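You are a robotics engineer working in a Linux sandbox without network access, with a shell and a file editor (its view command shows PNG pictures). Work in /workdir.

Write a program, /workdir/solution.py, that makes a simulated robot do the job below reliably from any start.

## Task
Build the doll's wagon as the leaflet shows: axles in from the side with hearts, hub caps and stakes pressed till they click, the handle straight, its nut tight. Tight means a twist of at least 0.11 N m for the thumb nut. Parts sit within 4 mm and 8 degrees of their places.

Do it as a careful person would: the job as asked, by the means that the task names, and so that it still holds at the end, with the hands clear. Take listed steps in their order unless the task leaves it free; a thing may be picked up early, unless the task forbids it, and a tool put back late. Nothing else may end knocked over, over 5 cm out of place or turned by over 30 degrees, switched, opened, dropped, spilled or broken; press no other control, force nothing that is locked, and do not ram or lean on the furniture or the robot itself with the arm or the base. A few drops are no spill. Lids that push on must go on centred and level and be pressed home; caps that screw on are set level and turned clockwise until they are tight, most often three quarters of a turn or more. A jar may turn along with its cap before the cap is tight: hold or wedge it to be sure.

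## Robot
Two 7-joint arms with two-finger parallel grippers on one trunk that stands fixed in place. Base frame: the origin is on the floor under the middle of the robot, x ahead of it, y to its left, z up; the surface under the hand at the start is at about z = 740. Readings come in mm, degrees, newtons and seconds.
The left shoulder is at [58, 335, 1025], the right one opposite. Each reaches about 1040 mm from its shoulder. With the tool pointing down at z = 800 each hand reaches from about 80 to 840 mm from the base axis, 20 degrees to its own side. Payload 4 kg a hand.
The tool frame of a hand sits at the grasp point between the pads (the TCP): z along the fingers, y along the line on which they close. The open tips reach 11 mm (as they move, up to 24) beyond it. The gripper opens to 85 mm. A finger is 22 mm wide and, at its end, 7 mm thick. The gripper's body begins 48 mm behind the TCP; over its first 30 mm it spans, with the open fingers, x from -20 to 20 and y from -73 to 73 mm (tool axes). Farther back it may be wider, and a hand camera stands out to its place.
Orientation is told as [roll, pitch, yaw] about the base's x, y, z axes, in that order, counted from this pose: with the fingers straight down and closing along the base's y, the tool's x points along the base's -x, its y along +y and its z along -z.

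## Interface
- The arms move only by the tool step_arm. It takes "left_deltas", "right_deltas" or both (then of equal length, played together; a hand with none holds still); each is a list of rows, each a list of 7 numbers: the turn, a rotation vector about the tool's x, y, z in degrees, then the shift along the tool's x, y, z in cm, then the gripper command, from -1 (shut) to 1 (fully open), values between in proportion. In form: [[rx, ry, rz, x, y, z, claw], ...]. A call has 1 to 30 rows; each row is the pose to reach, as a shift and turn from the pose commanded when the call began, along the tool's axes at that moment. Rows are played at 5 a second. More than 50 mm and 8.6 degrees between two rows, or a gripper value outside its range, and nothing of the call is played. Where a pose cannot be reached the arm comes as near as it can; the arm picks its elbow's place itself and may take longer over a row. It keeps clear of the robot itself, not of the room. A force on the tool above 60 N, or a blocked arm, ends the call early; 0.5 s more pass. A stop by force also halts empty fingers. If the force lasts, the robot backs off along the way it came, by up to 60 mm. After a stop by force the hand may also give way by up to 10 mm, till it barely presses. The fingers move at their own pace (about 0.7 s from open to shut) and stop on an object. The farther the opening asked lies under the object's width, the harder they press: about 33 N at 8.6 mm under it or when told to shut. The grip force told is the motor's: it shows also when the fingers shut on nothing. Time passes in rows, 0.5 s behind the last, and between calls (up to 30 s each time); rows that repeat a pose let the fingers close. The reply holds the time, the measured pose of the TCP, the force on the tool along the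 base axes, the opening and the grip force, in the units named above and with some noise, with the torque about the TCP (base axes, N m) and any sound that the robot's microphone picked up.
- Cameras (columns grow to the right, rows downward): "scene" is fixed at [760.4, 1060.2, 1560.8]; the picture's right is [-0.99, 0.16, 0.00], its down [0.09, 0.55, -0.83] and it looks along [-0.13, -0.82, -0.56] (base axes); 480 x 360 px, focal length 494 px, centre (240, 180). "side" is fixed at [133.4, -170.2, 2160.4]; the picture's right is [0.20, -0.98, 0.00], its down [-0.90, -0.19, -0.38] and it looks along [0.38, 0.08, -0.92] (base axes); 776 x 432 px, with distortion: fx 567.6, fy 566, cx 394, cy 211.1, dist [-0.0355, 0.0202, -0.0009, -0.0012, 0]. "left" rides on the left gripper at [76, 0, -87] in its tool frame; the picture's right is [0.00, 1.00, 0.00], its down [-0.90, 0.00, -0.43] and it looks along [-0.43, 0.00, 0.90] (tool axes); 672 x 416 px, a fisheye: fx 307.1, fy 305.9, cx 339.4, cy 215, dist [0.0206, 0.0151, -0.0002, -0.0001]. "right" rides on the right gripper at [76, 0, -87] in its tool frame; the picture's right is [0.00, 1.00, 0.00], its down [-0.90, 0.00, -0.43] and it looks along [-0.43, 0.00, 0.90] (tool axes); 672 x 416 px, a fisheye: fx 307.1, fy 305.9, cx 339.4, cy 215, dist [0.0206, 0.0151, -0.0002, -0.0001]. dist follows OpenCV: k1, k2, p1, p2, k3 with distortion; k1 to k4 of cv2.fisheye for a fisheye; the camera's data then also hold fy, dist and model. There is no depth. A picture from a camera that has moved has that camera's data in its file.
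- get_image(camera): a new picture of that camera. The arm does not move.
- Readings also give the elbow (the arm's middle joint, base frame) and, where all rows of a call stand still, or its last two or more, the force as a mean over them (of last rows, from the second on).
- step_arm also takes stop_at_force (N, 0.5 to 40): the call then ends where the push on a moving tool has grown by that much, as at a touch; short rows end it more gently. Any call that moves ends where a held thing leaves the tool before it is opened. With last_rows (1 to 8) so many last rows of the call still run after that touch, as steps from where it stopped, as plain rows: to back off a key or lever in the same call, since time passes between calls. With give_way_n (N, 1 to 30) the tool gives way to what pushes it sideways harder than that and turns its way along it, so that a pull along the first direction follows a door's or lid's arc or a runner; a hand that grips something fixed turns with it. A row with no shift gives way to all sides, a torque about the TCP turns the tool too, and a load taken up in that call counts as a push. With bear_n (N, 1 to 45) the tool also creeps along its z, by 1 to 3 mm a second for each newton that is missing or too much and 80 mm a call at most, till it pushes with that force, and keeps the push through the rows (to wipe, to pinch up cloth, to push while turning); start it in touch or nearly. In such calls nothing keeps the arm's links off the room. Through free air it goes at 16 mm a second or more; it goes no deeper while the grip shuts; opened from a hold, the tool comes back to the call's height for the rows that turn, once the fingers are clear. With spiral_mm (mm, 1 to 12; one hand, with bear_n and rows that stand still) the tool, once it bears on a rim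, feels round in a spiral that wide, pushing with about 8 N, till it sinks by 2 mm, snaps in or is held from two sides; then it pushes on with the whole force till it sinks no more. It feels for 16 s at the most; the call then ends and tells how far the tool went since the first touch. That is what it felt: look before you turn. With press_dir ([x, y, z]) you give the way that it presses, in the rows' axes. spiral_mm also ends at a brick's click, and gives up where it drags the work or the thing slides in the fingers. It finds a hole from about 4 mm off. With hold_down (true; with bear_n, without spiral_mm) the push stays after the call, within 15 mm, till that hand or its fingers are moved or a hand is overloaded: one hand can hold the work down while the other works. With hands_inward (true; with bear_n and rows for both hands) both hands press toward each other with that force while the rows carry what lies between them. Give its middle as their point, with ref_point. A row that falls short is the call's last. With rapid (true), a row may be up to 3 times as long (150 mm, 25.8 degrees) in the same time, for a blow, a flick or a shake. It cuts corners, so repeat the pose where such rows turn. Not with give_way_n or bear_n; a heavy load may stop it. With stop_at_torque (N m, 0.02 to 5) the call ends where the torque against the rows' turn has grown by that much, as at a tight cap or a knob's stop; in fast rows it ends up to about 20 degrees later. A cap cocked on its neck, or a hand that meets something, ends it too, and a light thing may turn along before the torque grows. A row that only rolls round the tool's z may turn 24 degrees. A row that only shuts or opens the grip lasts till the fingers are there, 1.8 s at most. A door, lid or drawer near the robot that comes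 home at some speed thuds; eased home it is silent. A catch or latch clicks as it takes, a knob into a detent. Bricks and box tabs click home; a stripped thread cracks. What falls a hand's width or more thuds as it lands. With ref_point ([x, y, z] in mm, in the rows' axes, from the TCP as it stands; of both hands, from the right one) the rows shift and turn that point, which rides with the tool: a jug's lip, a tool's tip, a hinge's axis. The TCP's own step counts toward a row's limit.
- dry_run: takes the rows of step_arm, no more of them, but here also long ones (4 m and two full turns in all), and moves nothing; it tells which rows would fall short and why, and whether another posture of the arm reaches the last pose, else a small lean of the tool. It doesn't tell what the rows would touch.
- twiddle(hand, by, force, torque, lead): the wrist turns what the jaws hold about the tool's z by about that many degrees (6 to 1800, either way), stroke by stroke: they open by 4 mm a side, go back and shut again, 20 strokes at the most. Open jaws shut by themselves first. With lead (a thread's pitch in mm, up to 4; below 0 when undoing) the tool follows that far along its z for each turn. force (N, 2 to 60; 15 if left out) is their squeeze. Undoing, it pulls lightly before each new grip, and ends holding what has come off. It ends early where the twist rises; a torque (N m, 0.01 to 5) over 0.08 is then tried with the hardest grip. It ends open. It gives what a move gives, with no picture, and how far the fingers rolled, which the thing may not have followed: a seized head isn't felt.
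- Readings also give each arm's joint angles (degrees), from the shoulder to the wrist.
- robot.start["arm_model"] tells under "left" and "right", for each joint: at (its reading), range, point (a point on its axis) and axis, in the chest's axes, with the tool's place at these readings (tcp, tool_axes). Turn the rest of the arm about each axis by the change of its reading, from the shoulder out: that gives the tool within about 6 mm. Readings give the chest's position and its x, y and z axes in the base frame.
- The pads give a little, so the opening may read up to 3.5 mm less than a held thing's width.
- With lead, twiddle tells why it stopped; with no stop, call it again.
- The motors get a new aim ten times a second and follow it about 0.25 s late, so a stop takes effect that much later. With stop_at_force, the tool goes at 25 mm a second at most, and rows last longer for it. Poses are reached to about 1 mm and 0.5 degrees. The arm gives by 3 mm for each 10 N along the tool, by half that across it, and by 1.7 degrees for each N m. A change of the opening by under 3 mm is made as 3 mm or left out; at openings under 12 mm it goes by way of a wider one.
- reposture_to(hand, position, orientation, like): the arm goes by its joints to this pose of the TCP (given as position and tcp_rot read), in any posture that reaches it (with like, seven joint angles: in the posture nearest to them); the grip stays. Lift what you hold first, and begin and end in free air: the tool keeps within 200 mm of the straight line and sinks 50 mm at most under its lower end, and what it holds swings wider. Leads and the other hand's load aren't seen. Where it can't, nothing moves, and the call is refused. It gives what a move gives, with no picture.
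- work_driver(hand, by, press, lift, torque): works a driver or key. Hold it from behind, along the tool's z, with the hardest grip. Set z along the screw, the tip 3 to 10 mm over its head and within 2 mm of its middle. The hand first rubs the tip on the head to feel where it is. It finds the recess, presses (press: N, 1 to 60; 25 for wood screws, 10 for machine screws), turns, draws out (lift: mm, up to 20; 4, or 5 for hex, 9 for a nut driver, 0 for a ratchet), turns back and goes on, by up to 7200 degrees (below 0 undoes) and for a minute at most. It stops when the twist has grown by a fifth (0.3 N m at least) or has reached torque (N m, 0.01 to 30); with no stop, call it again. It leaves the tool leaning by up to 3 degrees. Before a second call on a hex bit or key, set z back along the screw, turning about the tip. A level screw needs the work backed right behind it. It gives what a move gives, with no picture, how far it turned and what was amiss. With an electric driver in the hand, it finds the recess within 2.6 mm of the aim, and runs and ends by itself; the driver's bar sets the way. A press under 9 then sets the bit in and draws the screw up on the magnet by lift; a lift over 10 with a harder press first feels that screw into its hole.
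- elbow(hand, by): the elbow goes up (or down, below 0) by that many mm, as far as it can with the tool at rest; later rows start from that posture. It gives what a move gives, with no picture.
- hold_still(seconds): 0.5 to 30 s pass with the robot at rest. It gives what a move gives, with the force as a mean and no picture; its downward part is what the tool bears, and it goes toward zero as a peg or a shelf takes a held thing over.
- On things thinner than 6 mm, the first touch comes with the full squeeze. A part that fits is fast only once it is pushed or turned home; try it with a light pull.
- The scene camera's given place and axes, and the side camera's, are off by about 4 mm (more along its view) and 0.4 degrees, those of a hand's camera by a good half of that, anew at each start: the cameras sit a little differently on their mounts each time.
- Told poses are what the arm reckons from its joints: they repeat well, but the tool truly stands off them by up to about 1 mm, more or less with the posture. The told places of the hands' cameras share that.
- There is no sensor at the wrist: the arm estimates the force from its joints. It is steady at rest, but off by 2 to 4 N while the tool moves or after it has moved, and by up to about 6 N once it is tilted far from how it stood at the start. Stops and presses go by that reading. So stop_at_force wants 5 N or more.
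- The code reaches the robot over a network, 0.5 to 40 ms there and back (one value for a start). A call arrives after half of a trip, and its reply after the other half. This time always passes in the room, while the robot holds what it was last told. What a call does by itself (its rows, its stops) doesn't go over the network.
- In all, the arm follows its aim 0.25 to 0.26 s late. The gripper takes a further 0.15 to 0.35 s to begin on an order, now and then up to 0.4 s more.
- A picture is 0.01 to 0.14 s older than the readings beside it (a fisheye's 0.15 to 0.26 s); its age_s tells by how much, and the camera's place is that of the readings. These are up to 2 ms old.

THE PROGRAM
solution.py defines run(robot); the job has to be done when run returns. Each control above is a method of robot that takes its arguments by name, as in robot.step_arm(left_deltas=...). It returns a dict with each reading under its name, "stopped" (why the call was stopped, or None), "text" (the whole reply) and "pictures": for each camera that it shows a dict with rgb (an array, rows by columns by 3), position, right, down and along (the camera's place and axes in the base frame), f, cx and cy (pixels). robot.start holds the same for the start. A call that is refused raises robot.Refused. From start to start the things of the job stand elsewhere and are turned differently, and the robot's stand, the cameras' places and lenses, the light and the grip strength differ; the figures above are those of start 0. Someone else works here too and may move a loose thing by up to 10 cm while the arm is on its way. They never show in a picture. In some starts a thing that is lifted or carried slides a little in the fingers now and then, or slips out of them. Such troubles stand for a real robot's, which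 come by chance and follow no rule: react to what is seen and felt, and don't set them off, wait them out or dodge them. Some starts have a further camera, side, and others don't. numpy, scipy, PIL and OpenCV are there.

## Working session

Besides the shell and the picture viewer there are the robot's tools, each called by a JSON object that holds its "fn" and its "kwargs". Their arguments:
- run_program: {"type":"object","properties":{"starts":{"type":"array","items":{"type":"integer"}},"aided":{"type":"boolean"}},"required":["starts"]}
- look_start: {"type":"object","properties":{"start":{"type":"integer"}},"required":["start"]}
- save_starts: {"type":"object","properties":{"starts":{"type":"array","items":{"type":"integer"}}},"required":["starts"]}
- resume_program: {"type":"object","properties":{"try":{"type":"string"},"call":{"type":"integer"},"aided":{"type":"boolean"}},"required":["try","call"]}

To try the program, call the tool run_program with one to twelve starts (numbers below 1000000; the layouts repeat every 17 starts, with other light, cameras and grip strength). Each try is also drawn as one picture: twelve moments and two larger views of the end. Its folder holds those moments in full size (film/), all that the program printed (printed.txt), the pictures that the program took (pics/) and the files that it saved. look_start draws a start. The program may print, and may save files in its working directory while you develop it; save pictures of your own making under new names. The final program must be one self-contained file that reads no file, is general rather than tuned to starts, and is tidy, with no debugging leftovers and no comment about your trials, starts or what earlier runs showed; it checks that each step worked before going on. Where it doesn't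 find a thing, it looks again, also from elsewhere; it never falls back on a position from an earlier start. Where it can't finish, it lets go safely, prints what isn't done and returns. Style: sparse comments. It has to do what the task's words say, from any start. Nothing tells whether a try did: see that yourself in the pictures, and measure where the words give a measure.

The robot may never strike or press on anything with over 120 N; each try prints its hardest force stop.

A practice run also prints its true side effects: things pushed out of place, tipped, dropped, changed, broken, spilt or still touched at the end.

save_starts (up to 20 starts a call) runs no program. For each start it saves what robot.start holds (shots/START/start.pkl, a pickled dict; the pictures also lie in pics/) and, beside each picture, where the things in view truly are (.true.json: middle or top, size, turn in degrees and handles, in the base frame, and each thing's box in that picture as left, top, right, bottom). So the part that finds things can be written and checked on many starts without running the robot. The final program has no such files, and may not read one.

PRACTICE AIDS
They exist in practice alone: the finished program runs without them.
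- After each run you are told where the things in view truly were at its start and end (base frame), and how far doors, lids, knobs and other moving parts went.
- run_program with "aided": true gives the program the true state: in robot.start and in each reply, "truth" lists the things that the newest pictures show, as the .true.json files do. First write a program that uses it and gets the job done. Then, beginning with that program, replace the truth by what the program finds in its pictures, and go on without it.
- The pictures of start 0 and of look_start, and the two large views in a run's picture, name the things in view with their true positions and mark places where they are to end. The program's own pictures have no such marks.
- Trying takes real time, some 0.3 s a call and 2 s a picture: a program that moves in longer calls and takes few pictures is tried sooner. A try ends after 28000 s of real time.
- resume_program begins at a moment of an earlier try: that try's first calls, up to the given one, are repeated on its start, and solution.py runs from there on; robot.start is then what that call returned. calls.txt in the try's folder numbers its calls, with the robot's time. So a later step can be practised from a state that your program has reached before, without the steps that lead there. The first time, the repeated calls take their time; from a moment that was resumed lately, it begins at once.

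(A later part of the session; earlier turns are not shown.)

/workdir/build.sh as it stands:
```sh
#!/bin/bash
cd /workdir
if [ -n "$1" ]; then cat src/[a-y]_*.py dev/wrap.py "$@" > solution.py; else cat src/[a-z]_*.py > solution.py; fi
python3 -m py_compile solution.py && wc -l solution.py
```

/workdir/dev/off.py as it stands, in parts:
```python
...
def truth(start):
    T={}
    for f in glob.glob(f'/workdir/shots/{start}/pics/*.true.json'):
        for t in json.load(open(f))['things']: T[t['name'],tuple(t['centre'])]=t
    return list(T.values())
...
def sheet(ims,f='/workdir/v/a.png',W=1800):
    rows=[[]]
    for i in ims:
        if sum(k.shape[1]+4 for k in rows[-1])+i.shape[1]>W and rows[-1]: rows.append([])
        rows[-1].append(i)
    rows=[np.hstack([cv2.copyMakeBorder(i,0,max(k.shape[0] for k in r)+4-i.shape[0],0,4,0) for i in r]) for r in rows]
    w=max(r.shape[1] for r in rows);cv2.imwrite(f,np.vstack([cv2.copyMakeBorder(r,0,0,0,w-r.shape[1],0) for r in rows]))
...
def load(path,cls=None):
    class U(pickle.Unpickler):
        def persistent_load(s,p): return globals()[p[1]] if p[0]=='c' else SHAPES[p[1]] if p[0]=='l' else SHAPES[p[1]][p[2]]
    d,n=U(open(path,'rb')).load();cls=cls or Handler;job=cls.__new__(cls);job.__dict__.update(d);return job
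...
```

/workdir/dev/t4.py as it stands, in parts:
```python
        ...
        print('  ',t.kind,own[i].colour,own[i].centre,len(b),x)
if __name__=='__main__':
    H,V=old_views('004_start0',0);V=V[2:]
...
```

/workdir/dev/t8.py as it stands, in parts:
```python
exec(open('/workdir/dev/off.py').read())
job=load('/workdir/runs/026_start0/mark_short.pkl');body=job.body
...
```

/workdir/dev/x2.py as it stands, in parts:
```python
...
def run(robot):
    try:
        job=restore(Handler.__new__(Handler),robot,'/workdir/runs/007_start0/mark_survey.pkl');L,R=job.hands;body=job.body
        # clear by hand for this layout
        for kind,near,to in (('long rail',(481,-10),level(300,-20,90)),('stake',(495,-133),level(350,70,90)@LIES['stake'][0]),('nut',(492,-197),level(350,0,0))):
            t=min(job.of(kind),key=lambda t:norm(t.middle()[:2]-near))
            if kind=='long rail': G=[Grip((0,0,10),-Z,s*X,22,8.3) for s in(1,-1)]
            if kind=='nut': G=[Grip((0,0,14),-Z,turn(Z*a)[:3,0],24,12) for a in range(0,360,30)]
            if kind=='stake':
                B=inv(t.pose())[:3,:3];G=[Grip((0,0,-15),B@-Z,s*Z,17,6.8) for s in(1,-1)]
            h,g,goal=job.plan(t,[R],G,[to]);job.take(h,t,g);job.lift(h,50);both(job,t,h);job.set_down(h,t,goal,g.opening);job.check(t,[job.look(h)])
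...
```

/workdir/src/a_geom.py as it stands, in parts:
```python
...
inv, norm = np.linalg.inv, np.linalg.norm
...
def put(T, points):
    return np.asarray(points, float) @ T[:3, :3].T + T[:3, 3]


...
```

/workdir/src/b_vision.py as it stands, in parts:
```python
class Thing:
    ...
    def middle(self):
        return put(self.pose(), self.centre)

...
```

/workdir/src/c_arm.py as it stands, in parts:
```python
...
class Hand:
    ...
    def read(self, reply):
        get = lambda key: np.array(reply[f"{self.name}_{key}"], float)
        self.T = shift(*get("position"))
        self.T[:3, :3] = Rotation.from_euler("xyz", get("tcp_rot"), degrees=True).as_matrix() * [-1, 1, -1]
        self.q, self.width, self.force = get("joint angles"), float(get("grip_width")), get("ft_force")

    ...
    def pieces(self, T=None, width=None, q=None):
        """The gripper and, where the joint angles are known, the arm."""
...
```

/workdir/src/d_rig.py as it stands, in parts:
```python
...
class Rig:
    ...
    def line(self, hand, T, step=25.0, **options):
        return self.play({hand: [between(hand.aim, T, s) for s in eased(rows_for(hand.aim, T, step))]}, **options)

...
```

```bash
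cd /workdir && cat dev/xlib.py
```

```text
def snd(job): return {k:v for k,v in job.reply.items() if 'sound' in k or 'heard' in k}
def thread(job,axle,wheel):
        L,R=job.hands
        B=inv(axle.pose())[:3,:3];G=[Grip((0,0,-90),*leaning(B@-Z,Z,25),6,9)]
        job.take(L,axle,G[0]);job.lift(L,60)
        def target(gap):
            n=wheel.pose()[:3,2];n=unit(n*[1,1,0])*np.sign(n[0]);return aligned(axle,wheel.middle()-n*(7+gap)+.5*Z,n)
        job.travel(L,shift(0,0,45)@target(15));v=job.look(L);job.check(wheel,[v],(5,5,0.1,1,1,5));peek(job,[axle],[v],(3,1,3,1,5,1))
        job.settle(L,target(6));log('thread',job.line(L,target(-17),2,stop_at_force=7))
        wheel.on=axle;wheel.T=shift(0,0,-7)
        job.line(L,shift(0,0,25)@L.T@turn(Y*5),5);job.lift(L,90);job.line(L,L.T@turn(Y*33));job.line(L,L.T@turn(Y*-30))
        wheel.T=shift(0,0,-69);job.check(wheel,[job.look(L)],(1,1,8,3,3,0),20)
def insert(job,axle,wheel,x):
        L,R=job.hands;body=job.body
        g=Grip((x,28,-56),*leaning(Z,Y,-30),22,18,20)
        def target(gap):
            P=body.pose();return aligned(axle,put(P,(x,-55-gap,-44)),P[:3,1])
        L.busy=True;job.grip(R,55);job.travel(R,body.pose()@g.T@HOVER);R.busy=True
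        job.travel(L,shift(0,0,40)@target(15),steady=True)
        vr,vl=job.look(R),job.look(L);peek(job,[wheel],[vr]);peek(job,[axle],[vr,vl]);tru(job,'axle')
        job.reach(R,body,g)
        v=job.look(L);job.check(body,[v])
        job.settle(L,target(4));log('insert',job.line(L,target(-12),2,stop_at_force=7),job.line(L,target(-60),5,stop_at_force=7));tru(job,'wheel','axle','body')
        axle.move_to(body);axle.T=frame((x,-55+60,-44),Y,Z);wheel.on=body;wheel.T=frame((x,-63,-44),Y,Z)
        job.grip(L,36)
        g=Grip((0,0,-SHAFT-4),*leaning(X,Z,15),18,7,aside=-11)
        job.settle(L,axle.pose()@g.T);v=job.look(L);peek(job,[axle],[v]);tru(job,'axle')
        job.line(L,shift(0,0,-2.5)@L.T);job.grip(L,0)
        axle.T=frame((x,-55-14+SHAFT,-44),Y,Z);T=axle.pose()@g.T;n=body.pose()[:3,1]
        job.line(L,shift(*n*-74)@T,5,stop_at_force=8)
        log('push',job.line(L,shift(*n*-6)@T,4,stop_at_force=8));log('home',job.line(L,shift(*n*3)@T,1.5,stop_at_force=6),(L.T[:3,3]-T[:3,3])@n)
        job.let_go(L,40);job.let_go(R,50);v=job.look(L);job.check(body,[v]);peek(job,[wheel,axle],[v]);tru(job,'wheel','axle','body')
def carry(job,goal,hands=None):
        body=job.body;G=[Grip((-62,0,-56),Z,s*Y,22,30,20) for s in(1,-1)]
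        h,g,goal=job.plan(body,hands or job.hands,G,[goal])
        job.take(h,body,g);job.lift(h,60);job.set_down(h,body,goal,50);job.check(body,[job.look(h)]);tru(job,'body','axle','wheel')
def back(job,x):
        L,R=job.hands;body=job.body;job.grip(R,0)
        def at(gap): return body.pose()@frame((x,-55-14-12-11-gap,-44),Z,-Y)@shift(0,0,8-tip_of(0))
        job.travel(R,shift(0,0,50)@at(8));job.check(body,[job.look(R)]);job.settle(R,at(8));job.line(R,at(0.5),3,stop_at_force=6);R.busy=True
def farwheel(job,wheel,axle,x):
        L,R=job.hands;body=job.body
        B=inv(wheel.pose())[:3,:3];G=[Grip(s*Z*-6,*leaning(B@-Z,s*Z,0),56,9,22) for s in (1,-1)]
        def goal(g,gap):
            P=body.pose();s=np.sign(g.T[2,0]);return P@frame((x,62+gap,-44),-Y*s,Z)@inv(frame((0,0,0),Z,B@-Z))
        c=[(sum(job.cost(L,P@g.T,78,job.obstacles(L,[wheel,axle])) for P in (wheel.pose(),goal(g,0))),i) for i,g in enumerate(G)];log(c);g=G[min(c)[1]]
        job.take(L,wheel,g,(5,5,.1,1,1,5));job.lift(L,60);L.busy=True;back(job,x)
        T=lambda gap:goal(g,gap)@inv(wheel.T)
        job.travel(L,shift(0,0,20)@T(50));v=job.look(L);job.check(body,[v]);peek(job,[wheel,axle],[v])
        job.settle(L,T(31));log('wheel on',job.line(L,T(1),2.5,stop_at_force=6));tru(job,'wheel','axle','body')
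        wheel.on=body;wheel.T=frame((x,62,-46+4),-Y,Z)
        job.grip(L,74);job.line(L,shift(0,0,60)@L.T);peek(job,[wheel,axle],[job.look(L)]);tru(job,'wheel','axle','body');L.busy=False

def duo(job,goals,step,**o):
    n=max(rows_for(h.aim,T,step) for h,T in goals.items())
    return job.play({h:[between(h.aim,T,s) for s in eased(n)] for h,T in goals.items()},**o)
def docap(job,cap,x):
        L,R=job.hands;body=job.body
        best=np.inf,None
        for a in range(0,360,20):
            u=turn(Z*a)[:3,0];z,c=leaning(Z,u,45);g=Grip((0,0,-1.5),z,c,17.6,0,16,aside=11)
            k=job.cost(L,cap.pose()@g.T,34,job.obstacles(L))+job.cost(L,cap.pose()@g.T@HOVER,34,job.obstacles(L))
            if k<best[0]: best=k,g
        k,g=best;back(job,x)
        job.take(L,cap,g);job.lift(L,60);peek(job,[cap],[job.look(L)]);L.busy=True
        T=lambda gap:aligned(cap,put(body.pose(),(x,82+gap,-44)),-body.pose()[:3,1])
        job.travel(L,shift(0,0,25)@T(30));v=job.look(L);job.check(body,[v]);peek(job,[cap]+[t for t in job.things if t.on is body and abs(t.T[0,3]-x)<5 and t.T[1,3]>0],[v])
        job.settle(L,T(4));log('seat',job.line(L,T(-13),1.5,stop_at_force=5),L.T[:3,3]-T(0)[:3,3]);tru(job,'cap','axle','body')
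        job.let_go(L,34);cap.on=body;cap.T=frame((x,73,-44),-Y,Z);peek(job,[cap],[job.look(L)])
        job.grip(L,0)
        def at(gap): return body.pose()@frame((x,87+11+gap,-44),Z,-Y)@shift(0,0,8-tip_of(0))
        job.travel(L,shift(0,0,50)@at(8));job.settle(L,at(8));job.line(L,at(0),3,stop_at_force=6)
        n=body.pose()[:3,1];A,B=L.aim,R.aim
        for d in (8,10,12,14,16,18,20):
            duo(job,{L:shift(*-n*d)@A,R:shift(*n*d)@B},2);log('press',d,L.T[:3,3]-A[:3,3],R.T[:3,3]-B[:3,3],L.force,R.force,job.reply.get('heard'))
            if job.reply.get('heard'): break
        duo(job,{L:shift(*n*7)@A,R:shift(*-n*7)@B},3);tru(job,'cap','axle','body','wheel')
        job.lift(L,60);job.lift(R,60);R.busy=False;v=job.look(L);job.check(body,[v]);peek(job,[cap],[v])
def flip(job):
        L,R=job.hands;body=job.body;P=np.array([158,0,-35.])
        g=Grip(P,*leaning(Z,-X,60),24,12,20);job.take(L,body,g)
        W0=body.pose();d=unit(W0[:3,0]*[1,1,0]);p=put(W0,P);axis=np.cross(d,Z)
        pts=np.vstack([put(inv(W0)@T,s.corners) for t in job.things if t.rides(body) for s,T in t.pieces()])
        def rest(W,up=0): return shift(0,0,TABLE+up-put(W,pts)[:,2].min())@W
        G=inv(W0)@L.aim
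        up=[rest(about(p,turn(axis*e))@W0,1.5)@G for e in 68*eased(18)];log(job.play({L:up}));tru(job,'body')
        job.lift(L,40);tru(job,'body')
        Wv=about(p,turn(axis*90))@W0;p2=p-d*110
        W=lambda e:shift(*-d*110)@about(p,turn(Z*180)@turn(axis*e))@W0
        job.travel(L,rest(W(68),40)@G,steady=True);tru(job,'body');job.line(L,rest(W(90),30)@G);tru(job,'body');peek(job,[body],[job.look(L)],(3,3,3,8,8,8),15)
        job.line(L,rest(W(90),8)@G);log('down',job.line(L,rest(W(90),-1)@G,2,stop_at_force=6),L.force);tru(job,'body');mark(job,'stand')
        poses=[]
        for e in 90+25*eased(8): poses.append(shift(*d*258*np.sin(np.radians(e-90)))@rest(W(e))@G)
        log(job.play({L:poses},stop_at_force=15),L.force);tru(job,'body')
        T0=L.aim;q0=put(T0@inv(G),P);poses=[]
        for s in eased(26):
            h=put(rest(W(115+65*s)),P)[2];poses.append(shift(0,0,h-q0[2])@about(q0,turn(axis*10*s))@T0)
        for part in (poses[:10],poses[10:20],poses[20:]): log(job.play({L:part}),L.force,L.width);tru(job,'body')
        body.on=None;body.T=shift(*d*109)@rest(W(180));job.let_go(L,50);job.check(body,[job.look(L)],reach=20);tru(job,'body','wheel')
def stake_grips(stake):
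        B=inv(stake.pose())[:3,:3];down=unit((B@-Z)*[1,1,0]);G=[]
        for tilt in (38,45,52):
            z,c=leaning(down,Z,tilt);G.append(Grip(np.array([0,0,-34.])+down*4.8,z,c,9.8,0,16,abs(tilt-45)/40,aside=11))
        return G
def dostake(job,stake,xy,hands=None):
        body=job.body;P=body.pose()
        goals=[frame(put(P,(*xy,-2)),-Z,turn(Z*a)[:3,0]) for a in range(0,360,15)]
        t=time.time();c=job.plan(stake,hands or job.hands,stake_grips(stake),goals);log('plan',time.time()-t)
        if c is None: log('NO PLAN',stake.middle());return False
        h,g,goal=c;o=job.other(h);rel=inv(P)@goal
        job.take(h,stake,g,(10,10,.3,2,2,15));job.lift(h,60);peek(job,[stake],[job.look(h)],(2,.5,2,1,3,1));tru(job,'stake')
        T=lambda gap:shift(0,0,gap+2)@body.pose()@rel@inv(stake.T)
        job.travel(h,T(30));h.busy=True
        a=heading(h.T[:3,2])
        vo=job.look_at(o,put(P,(*xy,10)),200,[(a+b,t) for t in (-20,0,15) for b in (90,-90,60,-60,120,-120)])
        v=job.look(h);V=[x for x in (v,vo) if x];job.check(body,V,(5,5,1,.5,.5,3));peek(job,[stake],[v],(2,.5,2,1,3,1));job.check(stake,V,(2,.5,2,1,5,1))
        job.settle(h,T(4));tru(job,'stake');log('seat',job.line(h,T(-9),1.5,stop_at_force=5),h.T[:3,3]-T(0)[:3,3],job.reply.get('heard'));tru(job,'stake','body')
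        stake.on=body;stake.T=shift(0,0,-2)@rel;job.let_go(h,26);peek(job,[stake],[job.look(h)]);tru(job,'stake','body')
        return True
def pressstakes(job,pair):
        L,R=job.hands;body=job.body
        tops=sorted([put(s.pose(),(0,0,-48)) for s in pair],key=lambda p:-p[1]);A={}
        for h,p in zip(job.hands,tops):
            job.grip(h,0);u=unit((p-np.mean(tops,0))*[1,1,0])
            c=[(job.cost(h,T,0,job.obstacles(h,pair))+abs(a)/200,i,T) for i,a in enumerate((0,-30,30,-60,60,-90,90)) for T in [frame(p+Z*(tip_of(0)+5),-Z,turn(Z*a)[:3,:3]@u)]]
            A[h]=min(c)[2];job.travel(h,shift(0,0,30)@A[h]);h.busy=True;job.settle(h,A[h])
        duo(job,{h:shift(0,0,-12)@A[h] for h in A},2)
        for h in A:
            for d in range(14,36,2):
                job.line(h,shift(0,0,-d)@A[h],2);log('press',h.name,d,round(h.T[2,3]-A[h][2,3],1),h.force,job.reply.get('heard'))
                if job.reply.get('heard'): break
            job.line(h,shift(0,0,-12)@A[h],4)
        duo(job,{h:shift(0,0,3)@A[h] for h in A},3);duo(job,{h:shift(0,0,50)@A[h] for h in A},20)
        for h in A: h.busy=False
        v=job.look(L);job.check(body,[v],(5,5,1,.5,.5,3));peek(job,pair,[v]);tru(job,'stake','body')
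def relay_stake(job,stake,xy,yaw):
        B=inv(stake.pose())[:3,:3];G=[]
        for s in (1,-1):
            for tilt in (0,15,30,-15): G.append(Grip((0,0,-15),*leaning(B@-Z,unit((B@(stake.pose()[:3,2]*[1,1,0]))*s),tilt),17,6-abs(tilt)/7,16,abs(tilt)/60))
        d=unit((B@-Z)*[1,1,0])
        for s in (1,-1):
            for tilt in (0,15,30): G.append(Grip((0,0,-24),*leaning(B@-Z,np.cross(d,Z)*s,tilt),48,4.5-tilt/7,14,.3+abs(tilt)/60))
        goal=level(*xy,yaw)@LIES['stake'][0];goal=goal@frame((0,0,0),Z,inv(goal)[:3,:3]@-Z)@inv(frame((0,0,0),Z,B@-Z))
        h,g,goal=job.plan(stake,job.hands,G,[goal])
        job.take(h,stake,g,(10,10,.3,2,2,15));job.lift(h,60);job.set_down(h,stake,goal,g.opening);job.check(stake,[job.look(h)],(10,10,.1,.1,.1,15));tru(job,'stake')

def dorail(job,rail,goals,hands=None):
        body=job.body;half=100 if rail.kind=='long rail' else 55;G=[]
        for s in (1,-1):
            for tilt in (0,15,30,-15):
                for x in (0,25,-25): G.append(Grip((x,0,5),*leaning(-Z,s*X,tilt),22,3-abs(tilt)/7,14,abs(tilt)/60+abs(x)/100))
        P=body.pose();c=job.plan(rail,hands or job.hands,G,[P@g for g in goals])
        if c is None: log('NO PLAN',rail.middle());return False
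        h,g,goal=c;rel=inv(P)@goal;o=job.other(h)
        v=job.look_at(o,body.middle(),250,[(o.side*a,0) for a in (90,60,120)]);job.check(body,[v],(9,9,1,.5,.5,5))
        job.take(h,rail,g);job.lift(h,60);peek(job,[rail],[job.look(h)],(2,2,2,2,2,2));tru(job,'rail')
        T=lambda z:shift(0,0,z-rel[2,3])@body.pose()@rel@inv(rail.T)
        job.travel(h,T(60));v=job.look(h);job.check(body,[v],(5,5,.5,.5,.5,3));peek(job,[rail],[v],(2,2,2,2,2,2))
        job.settle(h,T(43));tru(job,'rail','stake');log('rail',job.line(h,T(rel[2,3]-.5),2.5,stop_at_force=5),h.T[:3,3]-T(rel[2,3])[:3,3],h.force);tru(job,'rail','body')
        rail.on=body;rail.T=rel;job.let_go(h,36);peek(job,[rail],[job.look(h)]);tru(job,'rail','body')
        return True
def refind(job,t,h):
        p=t.middle();v=job.look_at(h,p,300,[(h.side*a,0) for a in (90,60,120,30,150)])
        t.T=next(job.candidates(t.kind,[v],p[:2]-130,p[:2]+130,t)).T;job.check(t,[v])
def hgrips(x): return [Grip((x,0,4.5),*leaning(-Z,s*X,tilt),22,2.5-abs(tilt)/7,14,abs(tilt)/60) for s in (1,-1) for tilt in (0,15,30,-15)]
def holddown(job,h):
        P=job.body.pose();job.grip(h,0);A=frame(put(P,(-55,0,tip_of(0))),-Z,-P[:3,0])
        job.travel(h,shift(0,0,55)@A);job.check(job.body,[job.look(h)],(5,5,.5,.5,.5,3));h.busy=True;job.settle(h,shift(0,0,4)@A);job.line(h,shift(0,0,-7)@A,2);log('hold',h.force)
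def dohandle(job):
        L,R=job.hands;body=job.body;t=job.of('handle')[0]
        h,g,goal=job.plan(t,[R],hgrips(50),[level(580,40,90)]);job.take(h,t,g);job.lift(h,60);job.set_down(h,t,goal,36);mark(job,'relayed')
def dohandle2(job):
        L,R=job.hands;body=job.body;t=job.of('handle')[0]
        rel=shift(*STUD);h,g,goal=job.plan(t,[L],hgrips(2),[body.pose()@rel])
        job.take(h,t,g);job.lift(h,60);peek(job,[t],[job.look(h)],(2,2,.3,.5,1,1));L.busy=True;holddown(job,R)
        T=lambda z:shift(0,0,z)@body.pose()@rel@inv(t.T)
        job.travel(h,T(45));v=job.look(h);job.check(body,[v,job.look(R)],(5,5,.5,.5,.5,3));job.check(t,[v],(2,2,.3,.5,1,1))
        job.settle(h,T(26));mark(job,'hover');tru(job,'handle');log('handle',job.line(h,T(16),1.5,stop_at_force=5),h.T[:3,3]-T(0)[:3,3],h.force);tru(job,'handle','body')
        if h.T[2,3]-T(0)[2,3]>17.5:
            job.play({h:[h.aim]*3},bear_n=8,spiral_mm=4);log(job.reply['text'][-900:]);h.aim=h.T;log(h.T[:3,3]-T(0)[:3,3]);tru(job,'handle','body')
        D=h.aim[:3,3]-T(0)[:3,3];log('down',job.line(h,shift(0,0,-D[2]-.5)@h.aim,2.5,stop_at_force=6),h.T[:3,3]-T(0)[:3,3]);tru(job,'handle','body')
        t.on=body;t.T=rel;job.let_go(h,36);job.lift(R,60);R.busy=False;peek(job,[t],[job.look(h)],(3,3,5,5,15,10));tru(job,'handle','body')
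def donut(job):
        L,R=job.hands;body=job.body;t=job.of('nut')[0];handle=job.of('handle')[0]
        G=[Grip((0,0,14),-Z,turn(Z*a)[:3,0],23.8,7,14) for a in range(0,360,30)]
        v=job.look_at(R,put(body.pose(),(90,0,0)),230,[(-a,0) for a in (90,60,120)]);job.check(body,[v],(9,9,1,.5,.5,5));job.check(handle,[v],(1,1,3,2,10,10))
        for _ in range(2):
            try: h,g,_=job.plan(t,[R],G);job.take(R,t,g);break
            except Trouble: refind(job,t,R)
        job.lift(R,60);peek(job,[t],[job.look(R)],(2,2,2,2,2,.1));R.busy=True
        gh=Grip((94,0,4.5),*leaning(-Z,-X,40),48,9,16);job.reach(L,handle,gh,(2,2,3,2,10,10));L.busy=True;handle.T=shift(*STUD)
        job.line(L,body.pose()@shift(*STUD)@gh.T,3);tru(job,'handle','body')
        def T(z,a=0):
            P=body.pose();return frame(put(P,STUD)+Z*z,-Z,turn(Z*a)[:3,:3]@-P[:3,0])@shift(*-put(t.T,(0,0,0)))
        job.travel(R,T(60));v=job.look(R);peek(job,[body],[v,job.look(L)],(3,3,.5,.5,.5,2));peek(job,[t],[v],(2,2,2,2,2,.1))
        job.settle(R,T(27));mark(job,'over');log('nut',job.line(R,T(8),1.5,stop_at_force=5),R.T[:3,3]-T(0)[:3,3],R.force);tru(job,'nut','handle','body')
        mark(job,'nuton')
        for by in (40,100,200):
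            r=job.call('twiddle',hand='right',by=by,lead=1.25,torque=.14);log(r['text'][:1200] if by==40 else '',heading(R.T[:3,0]),R.T[:3,3]-T(0)[:3,3]);R.aim=R.T;tru(job,'nut','handle','body')
```

```bash
cd /workdir && cat dev/wrap.py dev/off.py dev/x1.py dev/x4.py lg view.py
```

```text
# ================= development wrapper
import pickle, time, traceback, os, glob
np.set_printoptions(precision=1, suppress=True, linewidth=200)
_log = open('log.txt', 'w', buffering=1)
_N = [0, 0.0, 0]
def log(*a): print(f'[{_N[0]} {_N[1]:.0f}s]', *a, file=_log)
def _show(T): return f'{T[:3,3]} z{(T[:3,2]*57.3)} x{(T[:3,0]*57.3)}'
_call = Rig.call
def _logged(self, control, **k):
    _N[0] += 1
    try: r = _call(self, control, **k)
    except Exception as e:
        log('   REFUSED', control, e); raise
    if control != 'get_image':
        _N[1] = r['time']
        n = k.get('hand') or ('left' if 'left_deltas' in k else 'right' if 'right_deltas' in k else None)
        if n:
            h = self.left if n == 'left' else self.right
            extra = {a: np.round(b, 2).tolist() if not isinstance(b, str) else b for a, b in k.items() if a not in ('hand', 'position', 'orientation', 'like') and 'deltas' not in a}
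            known = set(self.__dict__.setdefault('_keys', list(r)))
            more = {a: b for a, b in r.items() if a not in known and 'joints allow' not in a and 'mean force' not in a}
            log('   ', control[:5], n[0], len(k.get(n + '_deltas', ())), h.T[:3, 3], 'w', round(h.width, 1), 'F', h.force, 'q', h.q.round().astype(int), extra or '', more or '', r['stopped'] or '')
    self.reply = r
    return r
Rig.call = _logged
def _draw(v, things, others):
    U = []
    for t in things:
        P, out, tg, found, idx = v.edges(t, [p for o in others if o is not t for p in o.pieces(v)], 2)
        uv = v.project(put(t.pose(v), P)); U.append(np.c_[uv, found & (abs(tg - (uv * out).sum(1)) < 1.3)])
    U = np.vstack(U); im = cv2.resize(np.clip(v.rgb[..., ::-1] * 190, 0, 255).astype(np.uint8), None, fx=2, fy=2, interpolation=cv2.INTER_CUBIC)
    for x, y, ok in U: cv2.circle(im, (int((x + .5) * 32 - 8), int((y + .5) * 32 - 8)), 14, (0, 255, 0) if ok else (255, 0, 255), -1, cv2.LINE_AA, 4)
    return im[::-1, ::-1]
_fit = fit
def fit(things, views, others, *a, **k):
    before = [t.T for t in things]; q = _fit(things, views, others, *a, **k); _N[2] += 1
    if k.get('tune'):
        D = inv(MOUNT) @ views[0].hand.mount; log('mount', views[0].hand.name, D[:3, 3].round(2), np.round(turn_of(D), 2).tolist(), q.mean().round(2))
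    else:
        for t, B, s in zip(things, before, q):
            log(f'fit#{_N[2]}', t.kind, 'on', getattr(t.on, 'name', getattr(t.on, 'kind', '-')), f'q={s:.2f}', 'moved', put(t.T, t.centre) - put(B, t.centre), turn_of(t.T @ inv(B)), 'at', t.middle())
        if len(views) < 4:
            os.makedirs('fits', exist_ok=True)
            for i, v in enumerate(views): cv2.imwrite(f'fits/{_N[2]:03d}_{i}.jpg', _draw(v, things, others))
    return q
def mark(job, name):
    d = {k: v for k, v in job.__dict__.items() if k not in ('robot', 'reply')}
    log('MARK', name, 'real', round(time.time() - _t0))
    class P(pickle.Pickler):
        def persistent_id(s, o):
            if isinstance(o, Solid):
                for k, v in SHAPES.items():
                    if o in v: return ('s', k, v.index(o))
                return None
            if isinstance(o, type) and o in (Thing, Hand, Solid): return ('c', o.__name__)
            if isinstance(o, list):
                for k, v in SHAPES.items():
                    if o is v: return ('l', k)
        def reducer_override(s, o):
            if type(o) in (Thing, Hand, Solid): return object.__new__, (type(o),), o.__dict__
            return NotImplemented
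    with open(f'mark_{name}.pkl', 'wb') as f: P(f).dump((d, _N))
def restore(job, robot, path):
    class U(pickle.Unpickler):
        def persistent_load(s, p): return globals()[p[1]] if p[0] == 'c' else SHAPES[p[1]] if p[0] == 'l' else SHAPES[p[1]][p[2]]
    d, n = U(open(path, 'rb')).load(); job.__dict__.update(d); job.robot = robot; _N[:] = n
    for h in job.hands: h.aim = getattr(h, 'aim', h.T)
    return job
_t0 = time.time()
_seen={}
def tru(job,*names,camera='side'):
    r=job.robot.get_image(camera=camera);_N[0]+=1
    T=r['truth'];T=T['things'] if isinstance(T,dict) else T
    for t in T:
        if any(n in t['name'] for n in names) and _seen.get((t['name'],tuple(t['centre'])))!=(t['yaw'],t['tilt']): _seen[t['name'],tuple(t['centre'])]=t['yaw'],t['tilt'];log('TRUE',t['name'],t['centre'],t['yaw'],t['tilt'])
def both(job,thing,hand,sigma=(3,3,3,5,5,5)):
    v=job.look(hand);T=thing.T
    fit([thing],[v],job.scene(),(3,1,3,1,5,1));thing.T=T
    return v
def peek(job,things,views,give=(3,3,3,5,5,5),reach=8):
    for t in things:
        T=t.T;fit([t],views,job.scene(),give,reach);t.T=T
def guarded(f):
    def run(robot):
        try: f(robot)
        except Exception: print(traceback.format_exc()[-500:]);log(traceback.format_exc())
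    return run
def resume(robot,run,name,cls=None):
    cls=cls or Handler
    return restore(cls.__new__(cls),robot,glob.glob(f'/workdir/runs/{run}*/mark_{name}.pkl')[0])
def aligned(thing,point,axis,down=-Z):
    A=frame(thing.T[:3,3],thing.T[:3,2],Z);return frame(point,axis,down)@inv(A)
import hashlib
_vf=open('views.pkl','wb');_vinit=View.__init__
def _vlogged(self,hand,picture,hands):
    _vinit(self,hand,picture,hands)
    pickle.dump(dict(n=_N[0],hand=hand.name,pic={k:v for k,v in picture.items() if k!='rgb'},md5=hashlib.md5(np.ascontiguousarray(picture['rgb']).tobytes()).hexdigest(),hands={h.name:(h.T,h.q,h.width,h.mount,h.tint) for h in hands}),_vf);_vf.flush()
View.__init__=_vlogged
import sys,pickle,json,glob,time,os,warnings
src=''.join(open(f).read() for f in sorted(glob.glob('/workdir/src/[a-y]_*.py')))
exec(compile(src,'lib','exec'))
np.set_printoptions(precision=2,suppress=True,linewidth=170)
class Rob: pass
def hands_of(start):
    r=Rob();r.start=pickle.load(open(f'/workdir/shots/{start}/start.pkl','rb'));return {n:Hand(r.start,n) for n in('left','right')},r
def old_views(run,start):
    H,r=hands_of(start);V=[]
    for n in H: V.append(View(H[n],r.start['pictures'][n],H.values()));V[-1].tag='start'
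    for l in pickle.load(open(f'/workdir/runs/{run}/log.pkl','rb')):
        for h in H.values():
            if h.name+'_position' in l['o']: h.read(l['o'])
        v=View(H[l['hand']],l['pic'],H.values());v.tag=l['tag'];V.append(v)
    return H,V
def truth(start):
    T={}
    for f in glob.glob(f'/workdir/shots/{start}/pics/*.true.json'):
        for t in json.load(open(f))['things']: T[t['name'],tuple(t['centre'])]=t
    return list(T.values())
def draw(v,things,others,scale=3,crop=True,reach=2,pad=25):
    im=cv2.resize(np.clip(v.rgb[...,::-1]*190,0,255).astype(np.uint8),None,fx=scale,fy=scale,interpolation=cv2.INTER_CUBIC);U=[]
    for t in things:
        P,out,tg,found,idx=v.edges(t,[p for o in others if o is not t for p in o.pieces(v)],reach)
        uv=v.project(put(t.pose(v),P));U.append(uv)
        for u,n,g,f in zip(uv,out,tg,found):
            e=g-u@n;c=(0,255,0) if f and abs(e)<1.3 else (255,0,255)
            cv2.circle(im,tuple(((u+.5)*scale*16-8).astype(int)),16,c,-1,cv2.LINE_AA,4)
    U=np.vstack(U)
    if crop and len(U):
        a=np.maximum(U.min(0)-pad,0).astype(int)*scale;b=(U.max(0)+pad).astype(int)*scale;im=im[a[1]:b[1],a[0]:b[0]]
    return im[::-1,::-1].copy()
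def sheet(ims,f='/workdir/v/a.png',W=1800):
    rows=[[]]
    for i in ims:
        if sum(k.shape[1]+4 for k in rows[-1])+i.shape[1]>W and rows[-1]: rows.append([])
        rows[-1].append(i)
    rows=[np.hstack([cv2.copyMakeBorder(i,0,max(k.shape[0] for k in r)+4-i.shape[0],0,4,0) for i in r]) for r in rows]
    w=max(r.shape[1] for r in rows);cv2.imwrite(f,np.vstack([cv2.copyMakeBorder(r,0,0,0,w-r.shape[1],0) for r in rows]))
def pic_views(run,start):
    H,r=hands_of(start);V=[]
    for f in sorted(glob.glob(f'/workdir/runs/{run}/pics/*_left.json')+glob.glob(f'/workdir/runs/{run}/pics/*_right.json')):
        p=json.load(open(f));p['rgb']=cv2.imread(f[:-4]+'png')[...,::-1];h=H[f[:-5].split('_')[-1]]
        h.T=frame(p['position'],p['along'],p['right'])@inv(MOUNT);h.q=None;V.append(View(h,p,[h]))
    return H,V
def load(path,cls=None):
    class U(pickle.Unpickler):
        def persistent_load(s,p): return globals()[p[1]] if p[0]=='c' else SHAPES[p[1]] if p[0]=='l' else SHAPES[p[1]][p[2]]
    d,n=U(open(path,'rb')).load();cls=cls or Handler;job=cls.__new__(cls);job.__dict__.update(d);return job
def why(job,h,t,G,poses):
  for g in G:
    for P in poses:
      for T in (P@g.T,P@g.T@HOVER):
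        q,s=h.posture(T);pc=h.pieces(T,g.opening,q)
        gaps={o.kind+str(i):round(separation(pc,o.pieces(),12),1) for i,o in enumerate(job.things+job.fixed+[TOP])}
        print(T[:3,3],None if q is None else q.round(),round(s,2),{k:float(v) for k,v in gaps.items() if v<12})
@guarded
def run(robot):
    job=Handler(robot)
    try: job.survey()
    finally: mark(job,'survey')
@guarded
def run(robot):
        job=resume(robot,'030','handle');L,R=job.hands;body=job.body;t=job.of('nut')[0];handle=job.of('handle')[0]
        G=[Grip((0,0,14),-Z,turn(Z*a)[:3,0],24.4,7,14) for a in range(0,360,30)]
        for _ in range(2):
            try: h,g,_=job.plan(t,[L],G);job.take(L,t,g);break
            except Trouble: refind(job,t,L)
        job.lift(L,60)
        v=job.look_at(R,put(body.pose(),(70,0,0)),250,[(-a,0) for a in (90,60,120)]);job.check(body,[v],(9,9,.5,.2,.2,5));job.check(handle,[v],(1,1,3,2,10,10))
        P=job.body.pose();job.grip(R,0);A=frame(put(P,(-20,0,tip_of(0))),-Z,-P[:3,0])
        job.travel(R,shift(0,0,55)@A);R.busy=True;job.settle(R,shift(0,0,4)@A);job.line(R,shift(0,0,-10)@A,2);log('hold',R.force)
        def T(z,a=0):
            P=body.pose();return frame(put(P,STUD)+Z*z,-Z,turn(Z*a)[:3,:3]@P[:3,0])@shift(*-put(t.T,(0,0,0)))
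        job.travel(L,T(60));v=job.look(L);peek(job,[t],[v],(2,2,2,2,2,.1));tru(job,'nut','handle','body',camera='left')
        job.settle(L,shift(2.5,0,0)@T(27));log('nut',job.line(L,shift(2.5,0,0)@T(12),1.5,stop_at_force=5),L.T[:3,3]-T(0)[:3,3],L.force);tru(job,'nut','handle','body',camera='left')
        job.play({L:[L.aim]*3},bear_n=8,spiral_mm=4);log(job.reply['text'][-250:]);L.aim=L.T;log(L.T[:3,3]-T(0)[:3,3]);tru(job,'nut','handle','body',camera='left')
        job.line(L,shift(0,0,2)@L.aim,2);A=L.aim;job.grip(L,32);job.line(L,A@turn(Z*-35),14);mark(job,'nuton')
        n=0
        for i in range(40):
            job.grip(L,0)
            s=job.play({L:[A@shift(0,0,.24*k/4)@turn(Z*(-35+17.5*k)) for k in range(1,5)]})
            m1=job.reply['left_ft_torque'][2];f=L.force
            job.grip(L,32);d=m1-job.reply['left_ft_torque'][2]
            A=A@shift(0,0,.24);job.play({L:[A@turn(Z*(35-17.5*k)) for k in range(1,5)]})
            if i%6==0 or d>.035: log(i,f,round(d,2),s);tru(job,'nut','body','handle',camera='left')
            n+=d>.05
            if n==4: break
        mark(job,'turned');r=job.call('twiddle',hand='left',by=60,lead=1.25,torque=.13);log(r['text'][-300:]);tru(job,'nut','body','handle',camera='left')
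#!/bin/bash
# lg run [pattern]: compact log
f=$(ls -d /workdir/runs/$1* | head -1)/log.txt
sed -e 's/ q \[[^]]*\]//' -e 's/  */ /g' -e "s/{'stopped in row[^}]*}//" -e 's/the force on the tool changed by as much as was asked.*/FORCE/' $f | grep -E "${2:-.}" | cut -c1-${3:-170}
import cv2,sys,numpy as np
# view.py out scale cols rot files...
out=sys.argv[1];sc=float(sys.argv[2]);cols=int(sys.argv[3]);rot=int(sys.argv[4])
ims=[]
for f in sys.argv[5:]:
    crop=None
    if ':' in f: f,c=f.split(':');crop=list(map(int,c.split(',')))
    im=cv2.imread(f)
    if crop: im=im[crop[1]:crop[3],crop[0]:crop[2]]
    im=cv2.resize(im,None,fx=sc,fy=sc,interpolation=cv2.INTER_CUBIC)
    im=np.clip(im*(235/max(60,np.percentile(im,99.5))),0,255).astype(np.uint8)
    if rot: im=im[::-1,::-1].copy()
    cv2.putText(im,f.split('/')[-1][:-4],(4,16),0,.55,(0,255,0),1);ims.append(im)
h=max(i.shape[0] for i in ims);w=max(i.shape[1] for i in ims)
ims=[cv2.copyMakeBorder(i,0,h-i.shape[0],0,w-i.shape[1],0) for i in ims]
while len(ims)%cols: ims.append(np.zeros_like(ims[0]))
cv2.imwrite(out,np.vstack([np.hstack(ims[i:i+cols]) for i in range(0,len(ims),cols)]))
```

View /workdir/start0/pics/000_side.png

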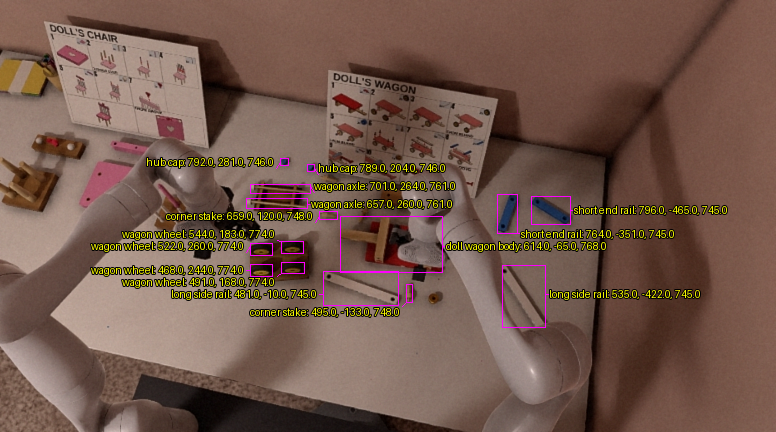

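```bash
cd /workdir && cat > dev/maps.py <<'E'
exec(open('/workdir/dev/off.py').read())
COL=dict(red=(40,40,220),wood=(120,190,230),black=(30,30,30),yellow=(0,220,240),white=(255,255,255),blue=(220,90,20),brass=(0,150,200),brown=(40,80,130),pale=(190,220,240),hole=(0,0,0),steel=(128,128,128),paper=(200,200,200),rods=(200,120,240),finger=(90,160,90),arm=(160,200,160))
def topmap(things,title='',S=.55,extra=[]):
    im=np.full((int(760*S),int(1100*S),3),170,np.uint8)
    px=lambda p:(np.c_[(480-p[:,1])*S,(980-p[:,0])*S]*16).astype(np.int32)
    for x in range(300,1000,100): cv2.line(im,(0,int((980-x)*S)),(2000,int((980-x)*S)),(150,150,150));cv2.putText(im,str(x),(0,int((980-x)*S)),0,.3,(0,0,0))
    for y in range(-600,500,100): cv2.line(im,(int((480-y)*S),0),(int((480-y)*S),2000),(150,150,150));cv2.putText(im,str(y),(int((480-y)*S),im.shape[0]-3),0,.3,(0,0,0))
    P=[p for t in things for p in t.pieces()]+extra
    for s,T in sorted(P,key=lambda p:put(p[1],p[0].corners)[:,2].max()):
        h=cv2.convexHull(px(put(T,s.corners)))
        if s.colour in('finger','arm'): cv2.polylines(im,[h],True,COL[s.colour],1,cv2.LINE_AA,4)
        else: cv2.fillConvexPoly(im,h,COL.get(s.colour,(110,110,110)),cv2.LINE_AA,4)
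    cv2.putText(im,title,(30,14),0,.5,(0,0,255),1);return im
if __name__=='__main__':
    ims=[]
    for d in sorted(glob.glob('/workdir/runs/03[67]_*')):
        job=load(d+'/mark_survey.pkl');n=int(d.split('start')[1]);ims.append(topmap(job.things+job.fixed[1:],str(n)))
        errs=[]
        for t in truth(n):
            c=np.array(t['centre'][:2]);e=min((norm(x.middle()[:2]-c),x.kind) for x in job.things)
            if e[0]>2.5: errs.append((t['name'],round(e[0],1),e[1]))
        print(n,errs)
    sheet(ims,W=1900)
E
python3 dev/maps.py; tail -5 runs/036_start1/log.txt | cut -c1-200; cat shots/1/pics/*side.true.json | head -c 1200
```

```text
1 []
2 [('long side rail', np.float64(19.7), 'long rail'), ('corner stake', np.float64(2.6), 'stake')]
3 []
4 [('wagon axle', np.float64(4.3), 'axle')]
5 [('wagon axle', np.float64(3.7), 'axle')]
6 []
8 []
9 []
[59 118s] fit#22 stake on - q=0.89 moved [-0.9 -0.3  0.8] [-1.6  2.9 -1.4] at [495.1 -89.8 748.3]
[59 118s] fit#23 stake on - q=0.79 moved [-2.   1.1  2. ] [ 1.3 -5.9 -4.9] at [ 698.  -250.4  749.5]
[59 118s] fit#24 stake on - q=0.83 moved [0.7 1.4 0.8] [-2.8  1.2 -3.4] at [ 674.8 -160.1  748.2]
[59 118s] fit#25 stake on - q=0.62 moved [-4.2  3.2  4.9] [ 0.1  1.5 -9.1] at [ 769.8 -286.3  752.4]
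[59 118s] MARK survey real 132
{"time_s": 0.0, "things": [{"name": "doll wagon body", "centre": [597.0, 20.0, 768.0], "size": [272.0, 110.0, 56.0], "yaw": 89.0, "tilt": 180, "foot_top_z": [740.0, 796.0], "box": [395, 207, 473, 264]}, {"name": "wagon axle", "centre": [670.0, 280.0, 761.0], "size": [18.0, 18.0, 163.0], "yaw": 145.0, "tilt": 90, "foot_top_z": [750.0, 772.0], "box": [282, 215, 325, 237]}, {"name": "wagon wheel", "centre": [490.0, 409.0, 774.0], "size": [56.0, 56.0, 14.0], "yaw": -79.0, "tilt": 90, "foot_top_z": [744.0, 803.0], "box": [256, 300, 281, 314]}, {"name": "wagon wheel", "centre": [506.0, 331.0, 774.0], "size": [56.0, 56.0, 14.0], "yaw": -79.0, "tilt": 90, "foot_top_z": [744.0, 803.0]}, {"name": "wagon axle", "centre": [706.0, 255.0, 761.0], "size": [18.0, 18.0, 163.0], "yaw": 145.0, "tilt": 90, "foot_top_z": [750.0, 772.0], "box": [290, 200, 330, 220]}, {"name": "wagon wheel", "centre": [545.0, 420.0, 774.0], "size": [56.0, 56.0, 14.0], "yaw": -79.0, "tilt": 90, "foot_top_z": [744.0, 803.0], "box": [250, 279, 273, 293]}, {"name": "wagon wheel", "centre": [560.0, 342.0, 774.0], "size": [56.0, 56.0, 14.0], "yaw": -79.0, "tilt": 90, "foot_top_z": [744.0, 803.0], "box": [281, 267, 304, 282]}, 
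```

```bash
cd /workdir && ./build.sh dev/x1.py
```

```text
1071 solution.py
```

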